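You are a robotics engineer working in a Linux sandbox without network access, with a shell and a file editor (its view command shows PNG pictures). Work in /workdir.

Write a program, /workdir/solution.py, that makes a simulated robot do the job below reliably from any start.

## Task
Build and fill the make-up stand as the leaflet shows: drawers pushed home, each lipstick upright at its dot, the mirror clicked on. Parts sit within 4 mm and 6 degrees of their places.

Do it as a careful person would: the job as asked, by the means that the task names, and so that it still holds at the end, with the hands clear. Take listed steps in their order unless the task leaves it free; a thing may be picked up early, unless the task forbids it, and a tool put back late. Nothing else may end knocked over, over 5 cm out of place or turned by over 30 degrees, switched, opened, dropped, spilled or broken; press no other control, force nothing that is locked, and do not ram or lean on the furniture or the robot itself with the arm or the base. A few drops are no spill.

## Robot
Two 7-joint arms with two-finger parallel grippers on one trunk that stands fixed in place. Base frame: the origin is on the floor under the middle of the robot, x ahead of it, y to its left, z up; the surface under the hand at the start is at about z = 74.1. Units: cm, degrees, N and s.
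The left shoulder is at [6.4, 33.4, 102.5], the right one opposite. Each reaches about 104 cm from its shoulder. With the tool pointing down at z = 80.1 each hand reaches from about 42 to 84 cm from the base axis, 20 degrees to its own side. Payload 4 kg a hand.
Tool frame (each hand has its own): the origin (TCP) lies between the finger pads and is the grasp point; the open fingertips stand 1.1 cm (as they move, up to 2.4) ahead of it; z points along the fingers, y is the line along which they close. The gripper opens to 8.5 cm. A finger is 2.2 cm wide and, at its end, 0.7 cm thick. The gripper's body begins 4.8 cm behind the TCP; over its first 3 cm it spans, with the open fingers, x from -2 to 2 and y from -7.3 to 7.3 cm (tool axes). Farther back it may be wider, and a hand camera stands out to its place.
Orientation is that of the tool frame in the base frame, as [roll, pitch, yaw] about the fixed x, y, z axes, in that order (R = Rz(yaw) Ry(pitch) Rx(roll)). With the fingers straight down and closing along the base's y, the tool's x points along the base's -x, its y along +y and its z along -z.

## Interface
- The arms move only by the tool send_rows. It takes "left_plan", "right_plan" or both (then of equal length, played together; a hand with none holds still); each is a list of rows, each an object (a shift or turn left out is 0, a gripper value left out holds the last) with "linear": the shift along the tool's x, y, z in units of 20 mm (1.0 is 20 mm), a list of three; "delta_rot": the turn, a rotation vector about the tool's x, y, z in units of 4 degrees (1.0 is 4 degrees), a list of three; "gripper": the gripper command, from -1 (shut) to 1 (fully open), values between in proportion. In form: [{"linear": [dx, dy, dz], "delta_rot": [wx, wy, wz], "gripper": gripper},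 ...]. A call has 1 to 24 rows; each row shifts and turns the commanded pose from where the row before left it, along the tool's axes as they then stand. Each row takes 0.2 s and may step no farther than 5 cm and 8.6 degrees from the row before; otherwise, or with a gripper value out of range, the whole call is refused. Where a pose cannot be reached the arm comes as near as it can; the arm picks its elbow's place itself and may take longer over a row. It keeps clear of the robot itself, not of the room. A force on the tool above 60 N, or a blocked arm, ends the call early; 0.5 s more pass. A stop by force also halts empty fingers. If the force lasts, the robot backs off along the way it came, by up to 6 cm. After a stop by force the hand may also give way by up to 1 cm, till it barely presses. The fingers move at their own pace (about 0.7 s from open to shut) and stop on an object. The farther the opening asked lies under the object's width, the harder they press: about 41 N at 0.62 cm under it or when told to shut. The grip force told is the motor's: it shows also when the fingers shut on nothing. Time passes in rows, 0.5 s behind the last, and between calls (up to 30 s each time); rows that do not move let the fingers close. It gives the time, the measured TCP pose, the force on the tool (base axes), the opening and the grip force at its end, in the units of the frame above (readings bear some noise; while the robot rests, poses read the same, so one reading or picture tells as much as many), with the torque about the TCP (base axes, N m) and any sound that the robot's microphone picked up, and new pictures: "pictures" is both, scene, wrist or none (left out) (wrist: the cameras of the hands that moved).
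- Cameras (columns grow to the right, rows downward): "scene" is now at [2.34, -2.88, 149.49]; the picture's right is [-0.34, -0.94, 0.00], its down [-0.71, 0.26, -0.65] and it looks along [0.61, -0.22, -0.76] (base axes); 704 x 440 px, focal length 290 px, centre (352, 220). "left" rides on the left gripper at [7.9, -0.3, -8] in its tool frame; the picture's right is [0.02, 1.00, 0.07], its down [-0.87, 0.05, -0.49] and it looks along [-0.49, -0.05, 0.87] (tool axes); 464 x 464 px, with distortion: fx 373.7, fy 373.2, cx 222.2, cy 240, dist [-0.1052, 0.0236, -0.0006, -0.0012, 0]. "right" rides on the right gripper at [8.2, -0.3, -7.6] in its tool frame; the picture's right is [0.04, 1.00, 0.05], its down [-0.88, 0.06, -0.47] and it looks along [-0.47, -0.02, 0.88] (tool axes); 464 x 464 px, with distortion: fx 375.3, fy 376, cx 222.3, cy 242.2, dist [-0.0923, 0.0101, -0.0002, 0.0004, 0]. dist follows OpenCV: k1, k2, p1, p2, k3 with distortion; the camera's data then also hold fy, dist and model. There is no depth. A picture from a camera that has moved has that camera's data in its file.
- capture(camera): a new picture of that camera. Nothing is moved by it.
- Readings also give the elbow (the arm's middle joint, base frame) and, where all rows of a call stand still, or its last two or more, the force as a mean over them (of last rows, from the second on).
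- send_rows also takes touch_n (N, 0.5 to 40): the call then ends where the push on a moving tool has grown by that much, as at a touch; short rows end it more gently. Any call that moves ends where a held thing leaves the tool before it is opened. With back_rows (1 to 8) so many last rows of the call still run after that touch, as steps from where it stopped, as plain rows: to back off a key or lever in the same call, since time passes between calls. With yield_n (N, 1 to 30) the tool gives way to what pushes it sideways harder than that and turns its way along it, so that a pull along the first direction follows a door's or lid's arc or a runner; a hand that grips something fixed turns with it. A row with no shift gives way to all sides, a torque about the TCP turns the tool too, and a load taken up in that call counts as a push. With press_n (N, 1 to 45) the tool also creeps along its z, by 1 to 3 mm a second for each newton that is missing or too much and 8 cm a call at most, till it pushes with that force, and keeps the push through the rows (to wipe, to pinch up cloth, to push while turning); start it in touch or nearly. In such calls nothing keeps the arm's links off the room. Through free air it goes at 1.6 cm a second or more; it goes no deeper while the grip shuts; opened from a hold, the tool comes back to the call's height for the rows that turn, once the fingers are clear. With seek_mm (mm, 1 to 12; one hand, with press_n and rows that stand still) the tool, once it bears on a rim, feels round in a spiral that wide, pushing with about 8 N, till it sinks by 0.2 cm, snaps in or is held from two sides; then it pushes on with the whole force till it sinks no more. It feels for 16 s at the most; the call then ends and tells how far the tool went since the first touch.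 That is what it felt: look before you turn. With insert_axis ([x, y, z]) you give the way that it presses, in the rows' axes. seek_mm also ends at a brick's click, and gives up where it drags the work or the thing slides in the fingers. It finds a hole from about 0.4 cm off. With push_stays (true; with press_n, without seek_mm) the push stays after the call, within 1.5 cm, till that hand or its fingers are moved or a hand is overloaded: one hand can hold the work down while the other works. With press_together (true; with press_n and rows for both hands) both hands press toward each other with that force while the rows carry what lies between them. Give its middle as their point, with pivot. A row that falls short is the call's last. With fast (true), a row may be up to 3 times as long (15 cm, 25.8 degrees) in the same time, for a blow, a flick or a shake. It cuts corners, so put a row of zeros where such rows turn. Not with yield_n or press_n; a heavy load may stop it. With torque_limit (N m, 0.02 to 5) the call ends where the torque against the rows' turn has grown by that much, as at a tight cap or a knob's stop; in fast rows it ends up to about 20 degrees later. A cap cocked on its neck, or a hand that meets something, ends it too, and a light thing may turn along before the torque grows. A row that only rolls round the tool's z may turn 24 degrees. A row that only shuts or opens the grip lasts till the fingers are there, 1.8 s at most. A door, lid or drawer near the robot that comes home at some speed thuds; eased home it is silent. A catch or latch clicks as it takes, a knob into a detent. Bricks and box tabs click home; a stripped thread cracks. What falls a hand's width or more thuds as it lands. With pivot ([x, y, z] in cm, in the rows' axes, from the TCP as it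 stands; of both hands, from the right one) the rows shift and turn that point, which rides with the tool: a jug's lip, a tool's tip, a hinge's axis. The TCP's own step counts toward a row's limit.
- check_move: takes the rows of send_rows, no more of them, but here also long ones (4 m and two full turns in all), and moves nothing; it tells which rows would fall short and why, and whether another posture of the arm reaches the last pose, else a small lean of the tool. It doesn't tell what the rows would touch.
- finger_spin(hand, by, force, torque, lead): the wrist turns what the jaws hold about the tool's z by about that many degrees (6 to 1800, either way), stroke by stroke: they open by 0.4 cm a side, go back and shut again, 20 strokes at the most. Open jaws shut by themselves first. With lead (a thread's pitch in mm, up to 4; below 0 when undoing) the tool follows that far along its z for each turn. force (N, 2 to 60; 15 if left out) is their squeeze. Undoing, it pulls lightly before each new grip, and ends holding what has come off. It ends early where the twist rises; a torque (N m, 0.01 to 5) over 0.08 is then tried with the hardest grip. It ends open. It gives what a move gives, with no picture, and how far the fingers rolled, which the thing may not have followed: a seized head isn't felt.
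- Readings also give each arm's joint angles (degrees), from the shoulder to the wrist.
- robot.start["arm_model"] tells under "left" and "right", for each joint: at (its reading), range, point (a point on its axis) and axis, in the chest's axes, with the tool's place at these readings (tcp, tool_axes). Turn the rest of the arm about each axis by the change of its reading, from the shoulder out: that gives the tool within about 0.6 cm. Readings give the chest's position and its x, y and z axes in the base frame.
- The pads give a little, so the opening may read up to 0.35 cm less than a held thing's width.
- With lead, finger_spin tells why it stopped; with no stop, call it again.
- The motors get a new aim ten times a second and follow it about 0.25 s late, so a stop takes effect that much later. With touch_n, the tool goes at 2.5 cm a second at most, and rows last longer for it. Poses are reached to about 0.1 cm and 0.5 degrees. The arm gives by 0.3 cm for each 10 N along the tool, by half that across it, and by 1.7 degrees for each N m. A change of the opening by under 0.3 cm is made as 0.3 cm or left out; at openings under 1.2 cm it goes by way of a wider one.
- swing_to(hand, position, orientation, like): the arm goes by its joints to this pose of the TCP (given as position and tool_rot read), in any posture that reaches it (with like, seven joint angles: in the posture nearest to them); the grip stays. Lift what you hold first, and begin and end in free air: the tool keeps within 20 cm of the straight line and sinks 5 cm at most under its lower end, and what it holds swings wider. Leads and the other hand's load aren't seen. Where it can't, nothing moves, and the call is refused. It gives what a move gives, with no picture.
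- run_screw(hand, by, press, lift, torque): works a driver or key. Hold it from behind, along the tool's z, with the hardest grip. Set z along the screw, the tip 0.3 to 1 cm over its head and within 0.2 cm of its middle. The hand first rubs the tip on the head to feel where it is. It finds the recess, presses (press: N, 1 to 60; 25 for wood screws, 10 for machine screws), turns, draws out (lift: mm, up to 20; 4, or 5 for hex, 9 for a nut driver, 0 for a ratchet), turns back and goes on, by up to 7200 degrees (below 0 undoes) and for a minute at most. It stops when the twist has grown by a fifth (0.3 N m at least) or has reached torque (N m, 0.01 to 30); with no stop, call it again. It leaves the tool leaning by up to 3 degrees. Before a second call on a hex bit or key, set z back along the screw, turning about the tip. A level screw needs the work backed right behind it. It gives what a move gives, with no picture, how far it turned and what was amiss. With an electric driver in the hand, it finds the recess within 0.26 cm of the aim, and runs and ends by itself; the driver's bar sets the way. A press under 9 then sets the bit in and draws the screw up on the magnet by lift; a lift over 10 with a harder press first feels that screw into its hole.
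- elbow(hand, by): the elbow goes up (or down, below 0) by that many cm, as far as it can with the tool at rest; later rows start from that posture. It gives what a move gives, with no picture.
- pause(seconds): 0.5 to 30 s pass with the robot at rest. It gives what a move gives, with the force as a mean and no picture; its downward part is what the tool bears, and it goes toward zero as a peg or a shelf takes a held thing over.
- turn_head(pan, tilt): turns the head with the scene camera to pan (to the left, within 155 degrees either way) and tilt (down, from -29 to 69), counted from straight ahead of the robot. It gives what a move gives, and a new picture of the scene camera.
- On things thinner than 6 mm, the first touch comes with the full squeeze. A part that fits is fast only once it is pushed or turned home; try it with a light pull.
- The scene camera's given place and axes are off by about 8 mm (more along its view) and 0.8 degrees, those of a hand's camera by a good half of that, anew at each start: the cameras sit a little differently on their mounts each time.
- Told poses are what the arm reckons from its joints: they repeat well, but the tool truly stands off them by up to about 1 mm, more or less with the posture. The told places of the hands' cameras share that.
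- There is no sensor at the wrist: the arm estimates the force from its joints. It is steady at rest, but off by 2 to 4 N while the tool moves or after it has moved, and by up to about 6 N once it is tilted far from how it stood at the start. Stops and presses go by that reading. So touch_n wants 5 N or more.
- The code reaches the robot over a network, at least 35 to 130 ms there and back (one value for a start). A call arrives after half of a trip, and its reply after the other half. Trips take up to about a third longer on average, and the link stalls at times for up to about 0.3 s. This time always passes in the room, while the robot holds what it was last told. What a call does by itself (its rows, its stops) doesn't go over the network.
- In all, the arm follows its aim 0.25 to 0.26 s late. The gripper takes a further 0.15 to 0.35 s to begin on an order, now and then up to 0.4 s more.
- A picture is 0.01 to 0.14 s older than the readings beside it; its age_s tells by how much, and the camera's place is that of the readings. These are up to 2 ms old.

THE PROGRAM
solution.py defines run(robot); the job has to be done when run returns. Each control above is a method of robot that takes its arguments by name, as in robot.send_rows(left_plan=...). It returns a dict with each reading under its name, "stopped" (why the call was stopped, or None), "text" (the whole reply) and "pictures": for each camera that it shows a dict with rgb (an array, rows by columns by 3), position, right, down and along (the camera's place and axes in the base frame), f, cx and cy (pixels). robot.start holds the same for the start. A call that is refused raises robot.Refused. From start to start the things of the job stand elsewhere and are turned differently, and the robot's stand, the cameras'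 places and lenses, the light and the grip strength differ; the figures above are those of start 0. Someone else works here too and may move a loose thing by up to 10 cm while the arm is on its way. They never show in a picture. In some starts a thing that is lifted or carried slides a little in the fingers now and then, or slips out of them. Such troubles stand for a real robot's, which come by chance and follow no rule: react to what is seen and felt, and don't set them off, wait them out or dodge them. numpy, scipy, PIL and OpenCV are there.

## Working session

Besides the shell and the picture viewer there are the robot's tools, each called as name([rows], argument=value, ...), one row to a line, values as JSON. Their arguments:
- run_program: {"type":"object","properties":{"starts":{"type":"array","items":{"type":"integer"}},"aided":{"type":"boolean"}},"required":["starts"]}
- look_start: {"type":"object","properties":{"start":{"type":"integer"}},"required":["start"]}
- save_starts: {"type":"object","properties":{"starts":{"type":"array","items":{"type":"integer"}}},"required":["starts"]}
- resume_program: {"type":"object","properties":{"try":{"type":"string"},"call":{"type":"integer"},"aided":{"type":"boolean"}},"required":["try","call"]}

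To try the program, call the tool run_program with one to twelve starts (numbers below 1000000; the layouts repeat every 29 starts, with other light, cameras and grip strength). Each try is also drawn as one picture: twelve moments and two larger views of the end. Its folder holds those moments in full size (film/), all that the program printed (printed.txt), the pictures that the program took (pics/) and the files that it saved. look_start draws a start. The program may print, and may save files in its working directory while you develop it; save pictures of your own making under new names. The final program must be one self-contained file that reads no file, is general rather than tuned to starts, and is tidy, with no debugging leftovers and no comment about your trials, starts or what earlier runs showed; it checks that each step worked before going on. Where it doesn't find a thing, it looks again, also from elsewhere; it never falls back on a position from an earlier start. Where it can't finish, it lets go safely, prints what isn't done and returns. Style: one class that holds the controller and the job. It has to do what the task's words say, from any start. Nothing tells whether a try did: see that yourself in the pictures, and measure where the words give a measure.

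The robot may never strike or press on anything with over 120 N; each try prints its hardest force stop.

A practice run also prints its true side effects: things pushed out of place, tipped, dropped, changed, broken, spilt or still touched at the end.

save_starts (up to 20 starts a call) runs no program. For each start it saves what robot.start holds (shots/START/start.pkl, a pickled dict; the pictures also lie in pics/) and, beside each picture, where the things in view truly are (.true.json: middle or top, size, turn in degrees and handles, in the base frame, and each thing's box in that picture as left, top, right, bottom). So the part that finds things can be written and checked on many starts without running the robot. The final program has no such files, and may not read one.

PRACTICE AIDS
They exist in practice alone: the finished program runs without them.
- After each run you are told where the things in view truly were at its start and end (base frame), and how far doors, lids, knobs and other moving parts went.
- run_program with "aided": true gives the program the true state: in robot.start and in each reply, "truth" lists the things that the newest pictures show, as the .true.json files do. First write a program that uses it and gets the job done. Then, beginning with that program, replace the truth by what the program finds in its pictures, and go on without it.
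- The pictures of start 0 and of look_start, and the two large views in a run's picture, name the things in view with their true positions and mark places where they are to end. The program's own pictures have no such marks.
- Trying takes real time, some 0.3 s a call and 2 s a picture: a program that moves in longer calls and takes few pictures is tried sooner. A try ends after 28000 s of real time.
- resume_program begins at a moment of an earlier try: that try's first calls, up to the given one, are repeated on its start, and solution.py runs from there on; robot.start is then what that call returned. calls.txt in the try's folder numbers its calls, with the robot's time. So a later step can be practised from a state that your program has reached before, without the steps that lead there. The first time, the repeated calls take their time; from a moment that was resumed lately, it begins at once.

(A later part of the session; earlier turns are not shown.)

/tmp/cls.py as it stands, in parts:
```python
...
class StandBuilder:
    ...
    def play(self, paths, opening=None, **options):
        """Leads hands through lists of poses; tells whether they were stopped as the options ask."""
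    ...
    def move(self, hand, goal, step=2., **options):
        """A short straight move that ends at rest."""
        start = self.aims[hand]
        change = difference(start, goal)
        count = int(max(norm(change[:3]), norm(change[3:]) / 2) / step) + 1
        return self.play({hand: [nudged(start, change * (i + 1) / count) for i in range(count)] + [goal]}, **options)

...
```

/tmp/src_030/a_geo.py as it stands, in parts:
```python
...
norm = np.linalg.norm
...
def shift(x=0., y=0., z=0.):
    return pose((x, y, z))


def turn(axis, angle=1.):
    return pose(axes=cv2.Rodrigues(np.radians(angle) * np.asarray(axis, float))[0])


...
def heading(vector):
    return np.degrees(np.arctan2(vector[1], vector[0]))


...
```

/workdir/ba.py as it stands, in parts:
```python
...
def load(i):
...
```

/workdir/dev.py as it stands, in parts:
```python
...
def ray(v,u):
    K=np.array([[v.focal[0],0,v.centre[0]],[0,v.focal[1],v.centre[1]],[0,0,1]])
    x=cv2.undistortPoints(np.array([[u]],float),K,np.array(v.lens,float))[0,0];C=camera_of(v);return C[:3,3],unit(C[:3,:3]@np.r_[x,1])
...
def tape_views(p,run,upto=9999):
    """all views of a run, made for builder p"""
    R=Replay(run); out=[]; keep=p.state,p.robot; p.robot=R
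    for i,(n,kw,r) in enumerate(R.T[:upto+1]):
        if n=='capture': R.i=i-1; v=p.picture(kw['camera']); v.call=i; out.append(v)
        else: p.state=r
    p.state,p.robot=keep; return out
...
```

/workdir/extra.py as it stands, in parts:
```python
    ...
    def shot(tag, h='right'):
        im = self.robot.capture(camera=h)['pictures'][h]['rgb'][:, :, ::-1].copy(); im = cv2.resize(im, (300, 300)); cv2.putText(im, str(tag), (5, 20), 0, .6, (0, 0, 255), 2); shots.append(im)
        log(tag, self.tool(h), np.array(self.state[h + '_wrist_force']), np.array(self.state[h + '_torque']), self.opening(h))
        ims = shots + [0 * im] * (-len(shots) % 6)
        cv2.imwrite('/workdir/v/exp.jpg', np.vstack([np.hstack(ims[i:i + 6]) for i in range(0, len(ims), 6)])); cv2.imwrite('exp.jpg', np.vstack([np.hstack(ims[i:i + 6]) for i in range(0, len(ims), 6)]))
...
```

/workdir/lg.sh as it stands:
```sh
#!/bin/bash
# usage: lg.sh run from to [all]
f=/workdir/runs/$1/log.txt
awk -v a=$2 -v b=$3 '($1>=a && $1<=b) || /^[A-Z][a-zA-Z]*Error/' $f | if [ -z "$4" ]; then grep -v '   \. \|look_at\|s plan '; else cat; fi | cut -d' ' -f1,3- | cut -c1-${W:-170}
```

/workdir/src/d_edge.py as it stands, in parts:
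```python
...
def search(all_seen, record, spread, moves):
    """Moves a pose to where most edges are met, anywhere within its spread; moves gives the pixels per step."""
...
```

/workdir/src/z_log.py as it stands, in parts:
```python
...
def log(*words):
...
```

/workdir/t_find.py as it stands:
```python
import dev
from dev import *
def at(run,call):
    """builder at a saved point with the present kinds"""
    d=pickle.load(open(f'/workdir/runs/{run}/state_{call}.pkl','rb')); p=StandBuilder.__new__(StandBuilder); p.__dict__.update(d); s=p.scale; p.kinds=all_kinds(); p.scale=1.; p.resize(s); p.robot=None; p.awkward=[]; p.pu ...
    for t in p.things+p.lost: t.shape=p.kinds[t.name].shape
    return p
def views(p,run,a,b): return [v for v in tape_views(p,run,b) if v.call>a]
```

View /workdir/v/exp.jpg

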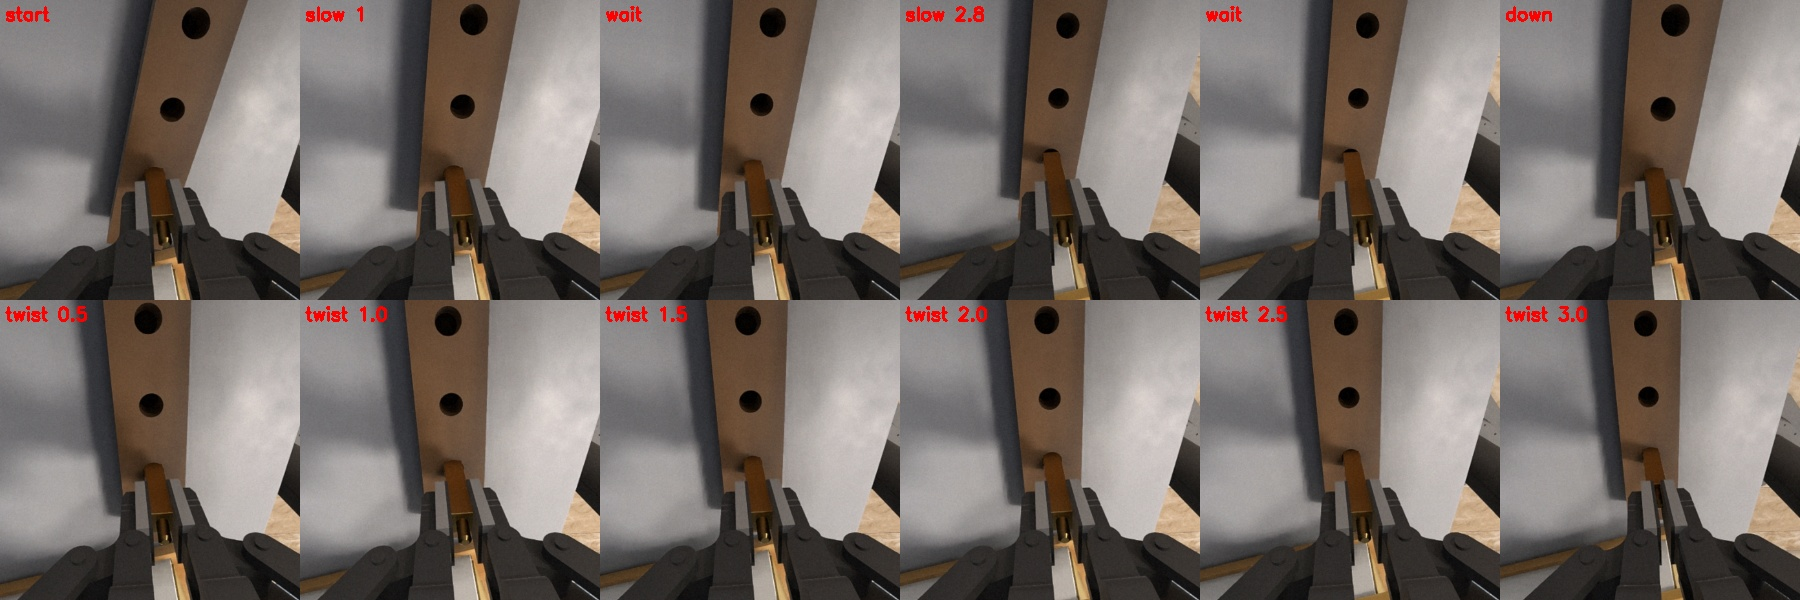

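```bash
cd /workdir && python - <<'E'
import json,glob,numpy as np,collections
names=collections.Counter()
for i in range(31):
    D={}
    for f in glob.glob(f'/workdir/shots/{i}/pics/*.true.json'):
        d=json.load(open(f)); d=d if isinstance(d,list) else d['things']
        for t in d: D[t['name'],tuple(t['centre'])]=t
    d=list(D.values()); names.update(t['name'] for t in d)
    s=[max(t['size'][:2])/26.4 for t in d if t['name'] in('make-up stand base','top deck')]
    print(i,[(t['name'][:9],(np.array(t['size'])/s[0]).round(1).tolist()) for t in d if any(k in t['name'] for k in ('block','rest','rack')) and s])
print(names)
E
cat > exp.txt <<'E'
h='right'; A=self.aims[h]
shot('start')
self.move(h, shift(z=2.8)@A, step=.8); shot('fast 2.8')
self.state=self.robot.pause(seconds=10); shot('wait')
self.move(h, A, step=.3, touch_n=6); shot('down')
self.move(h, shift(z=1.4)@A, step=.1); shot('slow 1.4')
self.move(h, shift(z=2.8)@A, step=.1); shot('slow 2.8')
E
```

```text
0 []
1 []
2 []
3 []
4 []
5 []
6 []
7 []
8 []
9 []
10 []
11 []
12 []
13 []
14 []
15 []
16 []
17 []
18 []
19 []
20 []
21 []
22 []
23 []
24 []
25 []
26 []
27 []
28 []
29 []
30 []
Counter({'upright panel': 93, 'pink drawer': 62, 'make-up stand base': 31, 'white back panel': 31, 'top deck': 31, 'ruby lipstick': 31, 'rose lipstick': 31, 'coral lipstick': 31, 'plum lipstick': 31, 'cocoa lipstick': 31, 'onyx lipstick': 31, 'black powder brush': 31, 'teal shadow brush': 31})
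```

resume_program(try="032_start10", call=518)

```text
start 10: the program ran to its end; ended at 853 s after 11 calls; force stops 0; side effects: mu stem is still touched; picture: runs/034_start10/film.png
truly, at the start (base frame, cm): make-up stand base middle [56.7, -22.3, 75.5], turned -174.0 degrees; upright panel middle [69.8, 20.1, 78.8], turned 79.0 degrees; upright panel middle [69.9, 15.9, 78.8], turned 77.0 degrees; upright panel middle [68.4, 10.7, 78.8], turned 79.0 degrees; white back panel middle [70.7, 23.9, 78.0], turned 169.0 degrees; pink drawer middle [50.5, -0.4, 77.5], turned -47.0 degrees; pink drawer middle [68.9, -4.3, 77.5], turned -85.0 degrees; top deck middle [77.1, -53.7, 76.6], turned 96.0 degrees; ruby lipstick middle [58.5, -54.7, 78.3], turned -99.0 degrees; rose lipstick middle [61.1, -37.3, 78.3], turned 75.0 degrees; coral lipstick middle [71.7, -34.2, 78.3], turned 169.0 degrees; plum lipstick middle [39.2, -67.9, 78.3], turned -66.0 degrees; cocoa lipstick middle [45.9, -63.7, 78.3], turned -172.0 degrees; onyx lipstick middle [59.5, -45.2, 78.3], turned -160.0 degrees; black powder brush middle [47.7, -36.5, 81.7], turned 42.0 degrees; teal shadow brush middle [42.4, -48.3, 80.9], turned -76.0 degrees
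truly, at the end (base frame, cm): make-up stand base middle [56.7, -22.3, 75.5], turned -174.0 degrees; upright panel middle [45.5, -23.6, 79.0], turned 7.0 degrees; white back panel middle [57.4, -28.6, 78.5], turned 6.0 degrees; pink drawer middle [51.0, -22.2, 78.8], turned -174.0 degrees; pink drawer middle [62.4, -21.0, 78.8], turned -174.0 degrees; top deck middle [56.8, -22.8, 83.6], turned -174.0 degrees; ruby lipstick middle [65.4, -21.5, 86.5], turned -62.0 degrees; rose lipstick middle [61.9, -21.9, 86.5], turned 81.0 degrees; coral lipstick middle [58.5, -22.2, 86.5], turned 175.0 degrees; plum lipstick middle [55.0, -22.7, 86.5], turned -31.0 degrees; cocoa lipstick middle [51.6, -23.1, 86.5], turned -120.0 degrees; onyx lipstick middle [48.1, -23.5, 86.5], turned -134.0 degrees; black powder brush middle [66.8, -26.3, 89.1], turned 4.0 degrees; teal shadow brush middle [51.9, -28.0, 88.3], turned -25.0 degrees; teal shadow brush middle [62.6, -26.7, 88.3], turned -145.0 degrees; black powder brush middle [47.7, -28.4, 89.1], turned -53.0 degrees
calls 522 real 24
```

View /workdir/v/exp.jpg

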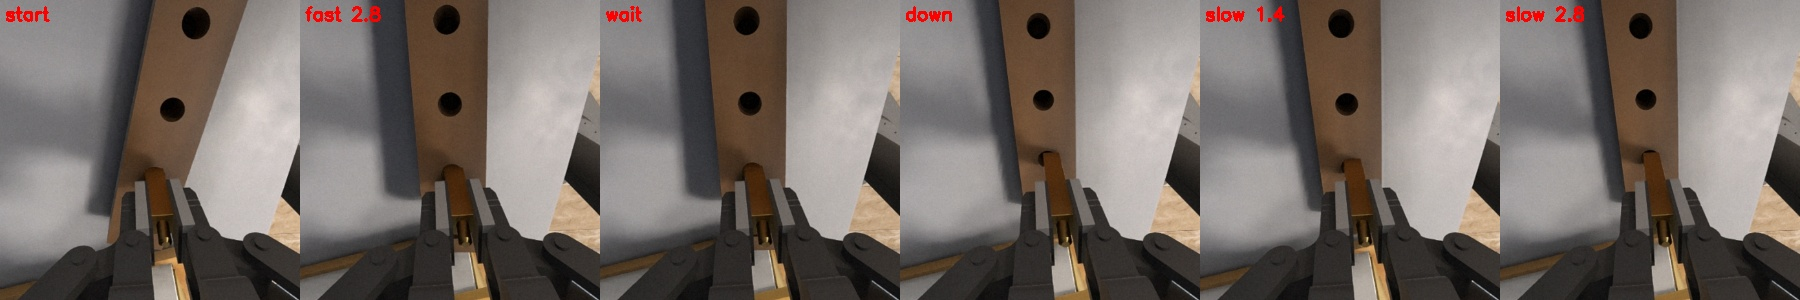

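```bash
cd /workdir && cat > exp.txt <<'E'
h='right'; A=self.aims[h]
def tr(tag):
    r=self.robot.capture(camera=h); T=r['truth']; T=T if isinstance(T,list) else sum([v if isinstance(v,list) else [] for v in T.values()],[])
    log(tag,[(t['name'][:8],t['centre'],t['yaw'],t['tilt'],t['foot_top_z']) for t in T if 'block' in t['name'] or 'stem' in t['name']])
tr('start')
amp=float(open('/workdir/amp.txt').read())
for k in range(5):
    self.play({h:[shift(z=.6*(k+t))@A@turn(Z,amp*np.sin(4*np.pi*t)) for t in np.arange(1,13)/12]}); tr(f'twist {.6*k+.6:.1f}')
E
echo 4 > amp.txt
```

```text
(no output)
```

resume_program(try="032_start10", call=518, aided=true)

```text
start 10: the program ran to its end; ended at 848 s after 11 calls; force stops 0; side effects: mu stem is still touched; picture: runs/035_start10/film.png
truly, at the start (base frame, cm): make-up stand base middle [56.7, -22.3, 75.5], turned -174.0 degrees; upright panel middle [69.8, 20.1, 78.8], turned 79.0 degrees; upright panel middle [69.9, 15.9, 78.8], turned 77.0 degrees; upright panel middle [68.4, 10.7, 78.8], turned 79.0 degrees; white back panel middle [70.7, 23.9, 78.0], turned 169.0 degrees; pink drawer middle [50.5, -0.4, 77.5], turned -47.0 degrees; pink drawer middle [68.9, -4.3, 77.5], turned -85.0 degrees; top deck middle [77.1, -53.7, 76.6], turned 96.0 degrees; ruby lipstick middle [58.5, -54.7, 78.3], turned -99.0 degrees; rose lipstick middle [61.1, -37.3, 78.3], turned 75.0 degrees; coral lipstick middle [71.7, -34.2, 78.3], turned 169.0 degrees; plum lipstick middle [39.2, -67.9, 78.3], turned -66.0 degrees; cocoa lipstick middle [45.9, -63.7, 78.3], turned -172.0 degrees; onyx lipstick middle [59.5, -45.2, 78.3], turned -160.0 degrees; black powder brush middle [47.7, -36.5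, 81.7], turned 42.0 degrees; teal shadow brush middle [42.4, -48.3, 80.9], turned -76.0 degrees
truly, at the end (base frame, cm): make-up stand base middle [56.7, -22.3, 75.5], turned -174.0 degrees; upright panel middle [45.5, -23.6, 79.0], turned 7.0 degrees; white back panel middle [57.4, -28.6, 78.5], turned 6.0 degrees; pink drawer middle [51.0, -22.2, 78.8], turned -174.0 degrees; pink drawer middle [62.4, -21.0, 78.8], turned -174.0 degrees; top deck middle [56.8, -22.8, 83.6], turned -174.0 degrees; ruby lipstick middle [65.4, -21.5, 86.5], turned -62.0 degrees; rose lipstick middle [61.9, -21.9, 86.5], turned 81.0 degrees; coral lipstick middle [58.5, -22.2, 86.5], turned 175.0 degrees; plum lipstick middle [55.0, -22.7, 86.5], turned -31.0 degrees; cocoa lipstick middle [51.6, -23.1, 86.5], turned -120.0 degrees; onyx lipstick middle [48.1, -23.5, 86.5], turned -134.0 degrees; black powder brush middle [66.8, -26.3, 89.1], turned 4.0 degrees; teal shadow brush middle [51.9, -28.0, 88.3], turned -25.0 degrees; teal shadow brush middle [62.6, -26.7, 88.3], turned -145.0 degrees; black powder brush middle [47.7, -28.4, 89.1], turned -53.0 degrees
calls 522 real 19
```

```bash
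cd /workdir && echo 0 > amp.txt; grep -v '   \. ' runs/035_start10/log.txt | cut -c1-220
```

```text
0 0s resumed /workdir/runs/032_start10/state_511.pkl
512 1s start []
514 5s twist 0.6 []
516 8s twist 1.2 []
518 12s twist 1.8 []
520 16s twist 2.4 []
522 19s twist 3.0 []
```

resume_program(try="032_start10", call=518, aided=true)

```text
start 10: the program ran to its end; ended at 848 s after 11 calls; force stops 0; side effects: mu stem is still touched; picture: runs/036_start10/film.png
truly, at the start (base frame, cm): make-up stand base middle [56.7, -22.3, 75.5], turned -174.0 degrees; upright panel middle [69.8, 20.1, 78.8], turned 79.0 degrees; upright panel middle [69.9, 15.9, 78.8], turned 77.0 degrees; upright panel middle [68.4, 10.7, 78.8], turned 79.0 degrees; white back panel middle [70.7, 23.9, 78.0], turned 169.0 degrees; pink drawer middle [50.5, -0.4, 77.5], turned -47.0 degrees; pink drawer middle [68.9, -4.3, 77.5], turned -85.0 degrees; top deck middle [77.1, -53.7, 76.6], turned 96.0 degrees; ruby lipstick middle [58.5, -54.7, 78.3], turned -99.0 degrees; rose lipstick middle [61.1, -37.3, 78.3], turned 75.0 degrees; coral lipstick middle [71.7, -34.2, 78.3], turned 169.0 degrees; plum lipstick middle [39.2, -67.9, 78.3], turned -66.0 degrees; cocoa lipstick middle [45.9, -63.7, 78.3], turned -172.0 degrees; onyx lipstick middle [59.5, -45.2, 78.3], turned -160.0 degrees; black powder brush middle [47.7, -36.5, 81.7], turned 42.0 degrees; teal shadow brush middle [42.4, -48.3, 80.9], turned -76.0 degrees
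truly, at the end (base frame, cm): make-up stand base middle [56.7, -22.3, 75.5], turned -174.0 degrees; upright panel middle [45.5, -23.6, 79.0], turned 7.0 degrees; white back panel middle [57.4, -28.6, 78.5], turned 6.0 degrees; pink drawer middle [51.0, -22.2, 78.8], turned -174.0 degrees; pink drawer middle [62.4, -21.0, 78.8], turned -174.0 degrees; top deck middle [56.8, -22.8, 83.6], turned -174.0 degrees; ruby lipstick middle [65.4, -21.5, 86.5], turned -62.0 degrees; rose lipstick middle [61.9, -21.9, 86.5], turned 81.0 degrees; coral lipstick middle [58.5, -22.2, 86.5], turned 175.0 degrees; plum lipstick middle [55.0, -22.7, 86.5], turned -31.0 degrees; cocoa lipstick middle [51.6, -23.1, 86.5], turned -120.0 degrees; onyx lipstick middle [48.1, -23.5, 86.5], turned -134.0 degrees; black powder brush middle [66.8, -26.3, 89.1], turned 4.0 degrees; teal shadow brush middle [51.9, -28.0, 88.3], turned -25.0 degrees; teal shadow brush middle [62.6, -26.7, 88.3], turned -145.0 degrees; black powder brush middle [47.7, -28.4, 89.1], turned -53.0 degrees
calls 522 real 18
```

```bash
cd /workdir && grep -v '   \. ' runs/036_start10/log.txt | cut -c1-220
```

```text
0 0s resumed /workdir/runs/032_start10/state_511.pkl
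512 1s start []
514 5s twist 0.6 []
516 8s twist 1.2 []
518 12s twist 1.8 []
520 15s twist 2.4 []
522 18s twist 3.0 []
```

```bash
cd /workdir && cat > t_hole.py <<'E'
from t_find import *
p=at('032_start10',511)
for run in sys.argv[1:]:
    V=tape_views(p,run); out=[]
    for v in V:
        g=v.rgb.sum(2); n,l,s,c=cv2.connectedComponentsWithStats(np.uint8(g<110))
        H=[c[i] for i in range(1,n) if 300<s[i,4]<3000 and .6<s[i,2]/s[i,3]<1.5][:2]
        P=[]
        for u in H:
            o,d=ray(v,u); P.append(o+d*(p.height+2.6-o[2])/d[2])
        out.append(f'd {norm(P[0]-P[1]):.2f} r {norm(P[1][:2]-[45.96,-40.35]):.2f} a {heading(P[0]-P[1]):.0f}' if len(P)==2 else '?')
    print(run,' | '.join(out))
E
python t_hole.py 033_start10 034_start10 035_start10 036_start10
```

```text
033_start10 d 4.41 r 4.31 a -113 | d 4.64 r 4.13 a -106 | d 4.40 r 4.25 a -107 | d 4.40 r 4.23 a -107 | d 4.40 r 4.23 a -107 | d 4.42 r 4.25 a -107 | d 4.41 r 4.33 a -98 | d 4.39 r 4.36 a -98 | d 4.40 r 4.31 a -98 | d 4.39 r 4.40 a -98 | d 4.40 r 4.39 a -98 | d 4.40 r 4.37 a -98
034_start10 d 4.41 r 4.34 a -113 | d 5.07 r 3.85 a -98 | d 4.99 r 3.87 a -98 | d 4.40 r 4.20 a -97 | d 4.41 r 4.24 a -96 | d 4.40 r 4.24 a -96
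035_start10 d 4.41 r 4.34 a -113 | d 4.41 r 4.34 a -107 | d 4.40 r 4.31 a -107 | d 4.40 r 4.32 a -107 | d 4.40 r 4.30 a -107 | d 4.39 r 4.33 a -107
036_start10 d 4.41 r 4.34 a -113 | d 4.53 r 4.25 a -109 | d 4.65 r 4.12 a -106 | d 4.77 r 4.05 a -103 | d 4.40 r 4.22 a -103 | d 4.39 r 4.21 a -103
```

```bash
cd /workdir && for r in 5 12; do grep -h 'CHOSEN mirror\|press\|measure mirror\|short mirror\|MISHAP' runs/032_start$r/log.txt | awk '$1>590' | cut -c1-230; echo; done; W=200 ./lg.sh 032_start5 604 622 all | grep '   \. '
```

```text
591 1004s CHOSEN mirror right [0 0 6.7] -20 2.07 3.60 right [0 0 6.7] -20 1.04 3.60 meet None cost 3.11
597 1012s measure mirror 0.61 [0.11 -0.01 0 -0.1 0.01 -0.07]
607 1027s measure mirror 0.70 [-0.14 -0.02 -0.13 -0.4 -0.42 -0.1] post 0.85 [0.03 0.03 0 -0.3 0.45 -0.18] deck 0.76 [-0.04 0.02 0 0.08 0.02 0] [0 -0.05 -0.02 0.08 0.03 0.02]
612 1036s short mirror 0.15
620 1059s press [0.37 -0.19 -0.02 -0.48 -0.99 0.27] [-2.4, -2.4, 27.8] 
621 1065s MISHAP the mirror does not click work>advance>carry_out>click_on
652 1119s measure mirror 0.68 [-0.13 -0.03 0.05 0 -0.16 0.13] post 0.83 [-0.01 0.02 -0.01 0.07 0.11 0.12] deck 0.81 [-0.03 0.04 -0.08 0.1 -0.01 0.05] [0.05 -0.03 0.01 0.02 0.08 0.03]
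657 1127s short mirror 0.06
665 1148s press [0.49 -0.1 -0.03 -0.29 -1.21 0.14] [-1.4, -2.6, 28.4] 
666 1154s MISHAP the mirror does not click work>advance>carry_out>click_on
699 1213s measure mirror 0.69 [-0.17 0.01 0.04 0.04 2.32 0] post 0.82 [0.02 0.02 -0.01 -0.17 0.04 0.11] deck 0.75 [-0.02 0.02 -0.08 0.13 -0.01 0.06] [-0.02 0.07 0 -0.07 -0.11 -0.05]
704 1221s short mirror 0.08
712 1241s press [0.35 -0.15 0.01 -0.27 -1.35 0.08] [-2.3, -1.9, 27.7] 
713 1247s MISHAP the mirror does not click work>advance>carry_out>click_on
747 1322s measure mirror 0.69 [0 -0.01 0.1 0.01 1.01 -0.02] [-0.03 0 -0.04 0.03 -0.06 -0.01]
754 1331s CHOSEN mirror right [0 0 6.7] -10 0.88 3.60 right [0 0 6.7] -10 1.03 3.60 meet None cost 1.90
761 1347s measure mirror 0.71 [-0.03 0.01 0 0.08 0.02 0]
771 1362s measure mirror 0.68 [0.11 -0.03 -0.09 -0.43 0.04 0.09] post 0.84 [0.01 0.02 -0.02 -0.37 0.16 -0.31] deck 0.76 [0 0.01 -0.09 0.12 -0.02 0.05] [-0.01 -0.05 0.02 0.06 0.01 0.02]
776 1371s short mirror 0.09
783 1390s press [0.22 -0.1 -0.05 -0.54 -0.85 -0.03] [-1.2, -2.0, 25.0] snap
788 1399s measure mirror 0.69 [-0.05 -0.11 0 1.18 -0.35 -0.1] deck 0.76 [-0.06 0.01 0 0.07 -0.02 0.12] [-0.02 -0.05 0.04 0.07 0.01 0]

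604 1105s CHOSEN mirror right [0 0 6.7] -20 3.69 3.60 right [0 0 6.7] -20 1.28 3.60 meet None cost 4.97
609 1113s measure mirror 0.72 [-0.01 -0.05 0.01 -0.35 0.01 -0.01]
619 1130s measure mirror 0.72 [0.05 0.01 -0.02 0.12 0.6 0.01] post 0.86 [0.03 0 0 0.12 0.01 0.58] deck 0.82 [-0.02 -0.01 0.01 0.01 -0.01 -0.08] [0.05 -0.02 -0.02 -0.04 0.04 0.03]
624 1138s short mirror 0.02
632 1160s press [0.09 -0.3 -0.09 -0.59 -0.63 -0.14] [-2.2, -0.8, 30.2] 
633 1166s MISHAP the mirror does not click work>advance>carry_out>click_on
664 1224s measure mirror 0.71 [-0.01 0.01 0.02 -0.04 0.16 -0.14] post 0.84 [0.03 0.01 -0.01 -0.19 0.33 0.62] deck 0.82 [-0.07 0 -0.01 0.06 0.02 0.05] [0.05 -0.02 -0.02 -0.01 0.05 -0.02]
667 1230s short mirror 0.12
675 1253s press [0.11 -0.26 -0.03 -0.66 -0.52 0.01] [-3.4, -0.6, 30.1] snap
680 1263s measure mirror 0.77 [0.05 0 0.05 -0.29 -0.02 0.33] deck 0.80 [-0.03 0.06 0.03 0.06 0.02 -0.01] [0.04 -0.01 -0.01 -0.05 0.02 -0.01]

606    . l 16 [55.07 20.88 106.82] err [-0.06 0.08 0.06] 0.33 F [0.3 -3 4.5] open 8.52  
608    . r 4 [62.19 3.91 98.12] err [0.02 0.17 0.11] 0.42 F [0.7 0.2 -1.8] open 1.16  
609    . r 2 [62.16 3.8 98.11] err [0.01 0.18 0.17] 0.32 F [1.5 0.7 -1.3] open 1.16  
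610    . r 2 [62.13 3.8 98.03] err [-0.02 0.23 0.16] 0.35 F [1.5 0.7 -1.2] open 1.16  
611    . r 2 [62.18 3.74 97.98] err [0 0.21 0.12] 0.06 F [0.6 0.3 -2.3] open 1.16  
612    . r 9 [62.12 3.66 96.65] err [-0.06 0.13 0.36] 0.19 F [1.1 -0.2 3] open 1.16 {'touch_n': 14} 
613    . r 3 [62.15 3.69 96.64] err [-0.03 0.16 0.65] 0.21 F [0.3 -0.6 6.5] open 1.16  
614    . r 3 [62.15 3.68 96.63] err [0 -0.01 0.29] 0.20 F [0.3 -1 10.3] open 1.16  
615    . r 3 [62.17 3.69 96.62] err [0.02 0 0.58] 0.30 F [-0.1 -1.4 12.8] open 1.16  
616    . r 3 [62.21 3.73 96.58] err [0.06 0.04 0.84] 0.30 F [-0.3 -2 16.2] open 1.16  
617    . r 4 [62.24 3.77 96.57] err [0.03 0.04 0.29] 0.10 F [-1.2 -2.8 19.6] open 1.16  
618    . r 4 [62.24 3.73 96.57] err [0.03 0 0.59] 0.22 F [-1.7 -2.8 21.7] open 1.16  
619    . r 4 [62.36 3.78 96.53] err [0.15 0.05 0.85] 0.41 F [-2 -2.6 24.7] open 1.16  
620    . r 4 [62.42 3.81 96.48] err [0.06 0.03 0.25] 0.35 F [-2.4 -2.4 27.8] open 1.16  
621    . r 10 [62.03 3.56 97.33] err [-0.15 0.03 -2.15] 0.53 F [0.4 1.2 -3.1] open 1.16  
622    . l 16 [43.97 49.9 108.22] err [-0.03 0.06 0.22] 0.41 F [-0.3 -2.2 1.6] open 8.52  
```

```bash
cd /workdir && W=200 ./lg.sh 032_start15 64 77 all | grep -v 's plan\| plan '; echo ...; W=200 ./lg.sh 032_start15 228 248 | cut -c1-200; echo ...;  W=200 ./lg.sh 032_start15 330 382 all | grep -v 's plan\| plan \|look_at' | head -50
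```

```text
64    . l 2 [54.63 -15.68 80.37] err [-0.08 0.03 0.04] 0.24 F [0.3 -0.2 1.7] open 3.08  
65    . l 7 [55.15 -14.46 87.32] err [-0.03 0.09 0.1] 0.24 F [0.2 -0.7 0.8] open 3.08  
66 look_at right 24.46
67 measure upright 0.70 [0.01 0 0.08 -0.12 0.1 0.04] base 0.83 [-0.01 0.06 -0.03 0.05 0.03 0.07] [-0.07 0.01 0.01 -0.01 -0.05 0]
67 PLACED upright [0 -0.04 0.02 -0.02 -0.19 -0.16]
67 POINT 2
67 jobs [14, 14, 10, 24, 10, 26, 10, 26, 28, 16, 14, 14, 16, 28, 16, 16, 17, 17, 8, 14]
67 stand 1650 stay 129.23 best 107.62 50.12 [64.72 -19.89 73.68 0 0 -20.9] [58.72 -7.89 73.68 0 0 -80.9]
67 ASIDE drawer [80 -38 73.68 0 0 -115.6]
68    . r 2 [56.61 -33.5 83.83] err [-0.02 0.02 0.09] 0.03 F [-4.1 1.3 2.2] open 2.81  
69    . l 21 [43.93 44.13 108.04] err [-0.07 0.13 0.04] 0.35 F [0.9 -1 1] open 3.08  
71    . r 15 [51.18 -0.94 85.85] err [-0.04 0.09 0.05] 0.27 F [-0.4 0.5 1.4] open 2.81  
72 measure drawer 0.87 [0 0 0.01 0 0.03 -0.01]
73    . r 5 [51.19 -1.04 83.04] err [0.01 0 0] 0.31 F [-0.5 2.3 2] open 2.81  
74    . r 4 [51.15 -0.96 78.82] err [-0.04 0.06 -0.02] 0.22 F [0.3 0.6 2.1] open 2.81 {'touch_n': 9} 
75    . r 2 [51.15 -0.95 78.83] err [-0.04 0.07 -0.01] 0.33 F [-0.7 1.7 0.8] open 0.00  
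76    . r 2 [51.15 -0.95 78.84] err [-0.04 0.07 0] 0.33 F [-0.7 1.7 0.8] open 2.81  
77    . r 7 [51.15 -0.98 85.92] err [-0.03 0.07 0.08] 0.33 F [-0.7 0.3 -0.3] open 2.81  
77 MISHAP the fingers did not close on the drawer work>advance>carry_out>fetch>grasp
77 POINT mishap
...
228 measure deck 0.74 [0 0 0 0.04 0.01 0]
239 measure deck 0.73 [-0.02 -0.04 -0.01 0 0.21 0.03] base 0.64 [0.03 0.15 0.03 0.23 0 0.1] [0.08 -0.02 -0.04 0.11 0.15 0.18]
242 short deck -0.05
244 measure deck 0.73 [0.02 -0.02 -0.02 -0.2 0.01 0.02] base 0.60 [-0.12 0.01 -0.1 -0.02 -0.07 -0.08] [0.08 -0.04 -0.03 0.11 0.13 0.07]
248 measure deck 0.77 [-0.03 0.08 -0.02 -0.31 -0.04 0.04] base 0.49 [-0.07 -0.24 -0.01 -0.02 0 -0.93] [0.1 -0.03 -0.07 0.12 0.17 0.05]
248 MISHAP the stand is not where it was work>advance>carry_out>look_over>measure_at_stand
248 POINT mishap
...
330 measure drawer 0.70 [0.07 0.06 0 -0.41 -0.27 -0.16] deck 0.76 [0.02 0.06 0.02 -0.07 -0.03 -0.07] [0.04 0.02 -0.01 -0.09 0.04 -0.04]
330 PLACED drawer [-0.01 -2.83 0.14 -0.56 -0.27 -0.05]
331    . l 2 [40.34 -10.67 83.54] err [-0.04 0.03 -0.01] 0.21 F [0.5 -1.2 1.1] open 0.00  
333    . l 4 [40.43 -10.7 83.52] err [-0.07 0.01 -0.1] 0.61 F [-0.4 -1 0.6] open 0.00  
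334    . l 4 [40.81 -10.74 79.58] err [0 0 -0.04] 0.61 F [-0.5 -0.5 1.5] open 0.00 {'touch_n': 9} 
335    . l 13 [44.88 -10.95 79.33] err [-0.05 0.13 -0.12] 0.46 F [-1.4 0.7 2.1] open 0.00 {'touch_n': 7} 
336    . l 4 [43.3 -10.92 79.43] err [-0.02 0.04 0] 0.40 F [1.6 -0.1 1.5] open 0.00  
337    . l 5 [43.36 -10.91 85.39] err [0.04 0.05 -0.04] 0.40 F [-0.7 -1.7 0.3] open 0.00  
339 measure drawer 0.74 [0 0.13 0.09 -0.96 -1.38 -0.32] deck 0.76 [-0.03 -0.02 0.02 0.08 0.02 0.03] [0.05 0.01 -0.02 -0.08 0.08 -0.06]
339 PLACED drawer [-0.04 0.19 0.09 -1.04 -1.4 -0.35]
339 POINT 7
339 CHOSEN drawer left [0 -7.9 3.1] 15 18.42 3.80 left [0 -7.9 3.1] 15 9.55 3.80 meet None cost 27.96
340    . l 2 [43.36 -10.9 85.36] err [0.04 0.06 -0.07] 0.40 F [-0.5 -1.7 0.3] open 3.81  
340 travel fault left 0.69 ease 9.44 [21 67 0 31 -6 68 25] 9 12 [43.32 -10.96 85.43 -179.8 -15.8 -4.4] [76.93 2.84 84.78 -179.8 -14.7 -44.2]
342    . l 12 [76.99 2.82 84.74] err [0.06 -0.02 -0.04] 0.03 F [1.1 0.3 1] open 3.81  
343 measure drawer 0.78 [0 0.01 0 0.09 -0.03 -0.02]
344    . l 6 [77.42 2.39 81.97] err [0.02 -0.01 -0.08] 0.36 F [-1.1 -0.4 1.6] open 3.81  
345    . l 4 [78.17 1.66 77.92] err [-0.01 0.01 -0.07] 0.36 F [-1.5 -2.1 2.1] open 3.81 {'touch_n': 9} 
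346    . l 2 [78.18 1.66 77.94] err [0 0.01 -0.05] 0.36 F [-1.2 -2.2 2.1] open 1.48  
347    . l 5 [78.18 1.69 81] err [0 0.04 0.01] 0.36 F [0.9 -0.9 -0.9] open 1.48  
348    . r 24 [44.05 -62.24 108.02] err [0.05 0.03 0.02] 0.14 F [-1.2 0.8 0.1] open 8.52  
350    . l 19 [31.93 -20.93 79.44] err [0.01 0.12 -0.1] 0.20 F [0.5 -1.3 0.7] open 1.48  
353    . r 19 [45.54 -32.07 92.82] err [-0.09 0.05 -0.02] 0.11 F [-2 2.3 1.3] open 8.52  
354 measure drawer 0.69 [-0.02 -0.02 -0.04 -0.29 -0.03 0.09] deck 0.87 [0.08 -0.01 0.04 -0.04 -0.07 -0.02] [0.06 0.03 -0.07 -0.07 0.09 0.01]
355    . l 4 [32.99 -21.12 79.4] err [-0.02 0.09 -0.11] 0.03 F [-0.6 -1.4 -0.5] open 1.48 {'touch_n': 7} 
356    . l 2 [33.03 -21.17 78.93] err [0.01 0.04 -0.04] 0.22 F [-0.7 -1.5 2.8] open 1.48  
357    . l 20 [40.46 -21.7 79.12] err [-1.99 0.23 -0.03] 0.14 F [-1.7 -1.1 6] open 1.48 {'touch_n': 7} stopped in row 17 (left hand): touch; the commanded pose now lies on the row's line, as far along
357 slid [-0.09 -4.78 0.11 0.08 0.11 0.04]
358    . l 16 [32.94 -21.23 78.92] err [-0.08 -0.02 -0.09] 0.14 F [0.6 -0.7 3] open 1.48 {'touch_n': 12} 
359    . l 4 [31.84 -21.21 79.48] err [-0.06 -0.09 -0.12] 0.25 F [0.8 -0.1 -0.6] open 1.48 {'touch_n': 12} 
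362    . r 5 [46.77 -35.91 89.1] err [-0.05 0.01 -0.04] 0.13 F [-3.1 1 1.7] open 8.52  
363 measure drawer 0.72 [0 0.02 0.06 0.55 -0.01 -0.01] deck 0.77 [0 0 -0.06 0.01 0 -0.08] [0.06 0.02 -0.07 -0.03 0.06 -0.02]
364    . l 4 [32.94 -21.24 79.25] err [-0.09 -0.05 -0.21] 0.30 F [0 -0.4 -0.4] open 1.48 {'touch_n': 7} 
365    . l 2 [32.99 -21.23 78.94] err [-0.05 -0.04 0.02] 0.48 F [0 -0.3 3.2] open 1.48  
366    . l 20 [34.2 -21.38 78.97] err [-8.26 0.54 -0.13] 0.13 F [1 -0.1 2.1] open 1.48 {'touch_n': 7} stopped in row 5 (left hand): touch; the commanded pose now lies on the row's line, as far along a
366 slid [0.11 -11.06 0.09 0.02 0.1 -0.09]
367    . l 4 [32.99 -21.12 78.85] err [-0.05 0.07 -0.11] 0.33 F [0.7 -0.6 3.4] open 1.48 {'touch_n': 12} 
368    . l 4 [31.87 -21.05 79.39] err [-0.05 0.05 -0.15] 0.31 F [1.4 0.3 -0.3] open 1.48 {'touch_n': 12} 
370 measure drawer 0.71 [0.01 0.02 0.07 0.55 0.05 -0.08] deck 0.79 [-0.09 0.3 -0.02 -0.02 -0.02 1.65] [0.04 0.03 -0.06 -0.05 0.05 0]
371    . l 5 [33.35 -21.64 79.33] err [-0.13 0.06 -0.13] 0.33 F [-0.8 -0.5 1.2] open 1.48 {'touch_n': 7} 
372    . l 2 [33.44 -21.7 78.95] err [-0.05 0 0.03] 0.39 F [-0.6 -1 3.2] open 1.48  
373    . l 20 [34.59 -21.67 78.86] err [-8.35 0.5 -0.24] 0.46 F [-1.3 -2.2 1.1] open 1.48 {'touch_n': 7} stopped in row 5 (left hand): touch; the commanded pose now lies on the row's line, as far alon
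373 slid [-0.06 -11.12 0.03 0.38 0.06 -0.24]
374    . l 4 [33.47 -21.74 78.85] err [-0.02 -0.04 -0.11] 1.07 F [0.5 -1.3 -0.3] open 1.48 {'touch_n': 12} 
375    . l 4 [32.33 -21.69 79.51] err [-0.04 -0.04 -0.04] 0.95 F [-0.3 -0.2 0.4] open 1.48 {'touch_n': 12} 
377 measure drawer 0.71 [0 0.03 0.09 0.71 0.01 0.01] deck 0.79 [-0.07 0.34 0.02 -0.02 -0.02 1.76] [0.05 0.04 -0.05 -0.06 0.07 0.02]
378    . l 5 [33.92 -22.3 79.4] err [-0.08 -0.03 -0.09] 0.49 F [-0.6 -1 -0.4] open 1.48 {'touch_n': 7} 
379    . l 2 [33.96 -22.38 78.99] err [-0.05 -0.11 0.04] 0.50 F [0.2 -0.6 3.7] open 1.48  
380    . l 20 [35.02 -22.34 78.94] err [-8.44 0.1 -0.18] 0.30 F [-0.5 0.2 1.9] open 1.48 {'touch_n': 7} stopped in row 4 (left hand): touch; the commanded pose now lies on the row's line, as far along
380 slid [0.01 -11.22 0.05 0.11 0 0.28]
```

```bash
cd /workdir && for r in runs/02[6-9]_* runs/03[0-2]_*; do echo -n "$(basename $r): "; grep -h 's slid' $r/log.txt 2>/dev/null | sed 's/.*\[//; s/\]//' | awk '{printf "(%s %s %s) ", $1,$2,$3}'; echo; done | grep '(' ; python - <<'E'
import glob,re
for r in sorted(glob.glob('/workdir/runs/02[6-9]_*')+glob.glob('/workdir/runs/03[0-2]_*')):
    try: L=open(r+'/log.txt').read().split('\n')
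    except: continue
    cur=None; out={}
    for l in L:
        m=re.search(r'(CHOSEN|ASIDE) (\w+)',l)
        if m: cur=m[2],l.split()[0]
        m=re.search(r'open ([\d.]+)',l)
        if m and cur and cur[0] in('drawer','back') and float(m[1])<.7: out.setdefault(cur,[]).append(m[1])
    print(r[14:],[(k[0][0],v[0],v[min(2,len(v)-1)]) for k,v in out.items()])
E
```

```text
028_start14: (0.17 -3.06 0.13) (0.04 -4.89 0.13) 
029_start0: (-0.01 -4.77 0.08) (0 -2.82 0.06) 
029_start1: (0.02 -2.97 0.08) (0.04 -2.97 0.17) 
029_start4: (-0.04 -4.97 0.2) (0.11 -2.9 0.03) 
029_start9: (0.13 -2.84 0.02) (-0.08 -4.83 0.07) 
030_start10: (-0.07 -2.93 0.1) (-0.04 -2.83 0.11) 
030_start13: (-0.02 -4.9 0.08) (-0.04 -4.91 0.09) 
030_start26: (-0.04 -4.54 0.08) (-0.08 -2.79 0.08) 
030_start8: (-0.02 -4.73 0.04) (0.05 -4.71 0.09) 
031_start18: (0.04 -3.04 0.18) (0.09 -2.95 0.21) 
032_start10: (0 -2.89 -0.01) (-0.06 -2.85 0.07) 
032_start11: (-0.08 -4.72 -0.01) (-0.03 -2.92 0.16) (0 -4.74 0.02) 
032_start12: (-0.04 -2.9 0.08) (-0.02 -4.87 0.07) 
032_start15: (-0.06 -11.22 0.09) (0.02 -11.19 0.08) (-0.08 -3.94 0.15) (-0.02 -2.84 0.18) (-0.09 -4.78 0.11) (0.11 -11.06 0.09) (-0.06 -11.12 0.03) (0.01 -11.22 0.05) (0.02 -11.15 0.09) (0.04 -11.21 0.1) (-0.06 -2.82 0.24) 
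032_start16: (0.02 -4.87 0.07) (-0.11 -2.91 0.06) 
032_start5: (0.08 -3.01 0.1) (0.06 -2.98 0.11) 
032_start7: (0.03 -4.74 0.06) (0.04 -11.56 0.13) (-0.07 -4.78 0.01) 
026_start20 []
027_start20 []
028_start14 [('b', '0.59', '0.59'), ('d', '0.00', '0.00'), ('d', '0.40', '0.00')]
028_start24 [('b', '0.55', '0.55')]
029_start0 [('b', '0.55', '0.55'), ('d', '0.37', '0.37'), ('d', '0.00', '0.00')]
029_start1 [('d', '0.41', '0.41'), ('b', '0.59', '0.59'), ('d', '0.00', '0.00'), ('d', '0.00', '0.41')]
029_start2 []
029_start3 [('b', '0.56', '0.56')]
029_start4 [('d', '0.40', '0.40'), ('d', '0.40', '0.40'), ('b', '0.60', '0.56'), ('d', '0.40', '0.40'), ('d', '0.40', '0.40')]
029_start9 [('d', '0.38', '0.38'), ('b', '0.59', '0.59'), ('d', '0.00', '0.00'), ('d', '0.38', '0.00')]
030_start10 [('b', '0.55', '0.55'), ('d', '0.00', '0.00'), ('d', '0.00', '0.00')]
030_start13 [('d', '0.38', '0.38'), ('b', '0.59', '0.59'), ('d', '0.38', '0.38'), ('d', '0.00', '0.38')]
030_start2 [('b', '0.60', '0.60')]
030_start26 [('b', '0.57', '0.57'), ('d', '0.35', '0.35'), ('d', '0.00', '0.00')]
030_start5 [('b', '0.59', '0.56')]
030_start6 [('b', '0.60', '0.60')]
030_start7 [('d', '0.40', '0.40')]
030_start8 [('b', '0.57', '0.57'), ('d', '0.36', '0.36'), ('d', '0.36', '0.36')]
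031_start18 [('b', '0.54', '0.54'), ('d', '0.00', '0.00'), ('d', '0.00', '0.00')]
032_start10 [('b', '0.55', '0.55'), ('d', '0.00', '0.00'), ('d', '0.00', '0.00')]
032_start11 [('d', '0.36', '0.36'), ('b', '0.56', '0.56'), ('d', '0.36', '0.36'), ('d', '0.00', '0.00'), ('d', '0.36', '0.00')]
032_start12 [('d', '0.40', '0.40'), ('b', '0.61', '0.61'), ('d', '0.00', '0.00'), ('d', '0.40', '0.40')]
032_start15 [('d', '0.00', '0.00'), ('b', '0.56', '0.56'), ('d', '0.00', '0.00'), ('d', '0.00', '0.00')]
032_start16 [('b', '0.54', '0.54'), ('d', '0.37', '0.37'), ('d', '0.00', '0.00')]
032_start5 [('b', '0.56', '0.56'), ('d', '0.00', '0.00'), ('d', '0.00', '0.00')]
032_start6 []
032_start7 [('d', '0.40', '0.40'), ('b', '0.56', '0.56'), ('d', '0.40', '0.40'), ('d', '0.40', '0.40')]
```

```bash
cd /workdir && python - <<'E'
import cv2,numpy as np
r='runs/032_start15/'
cv2.imwrite('/tmp/a.jpg',cv2.imread(r+'fit_0370_drawer.jpg'))
E
```

```text
(no output)
```

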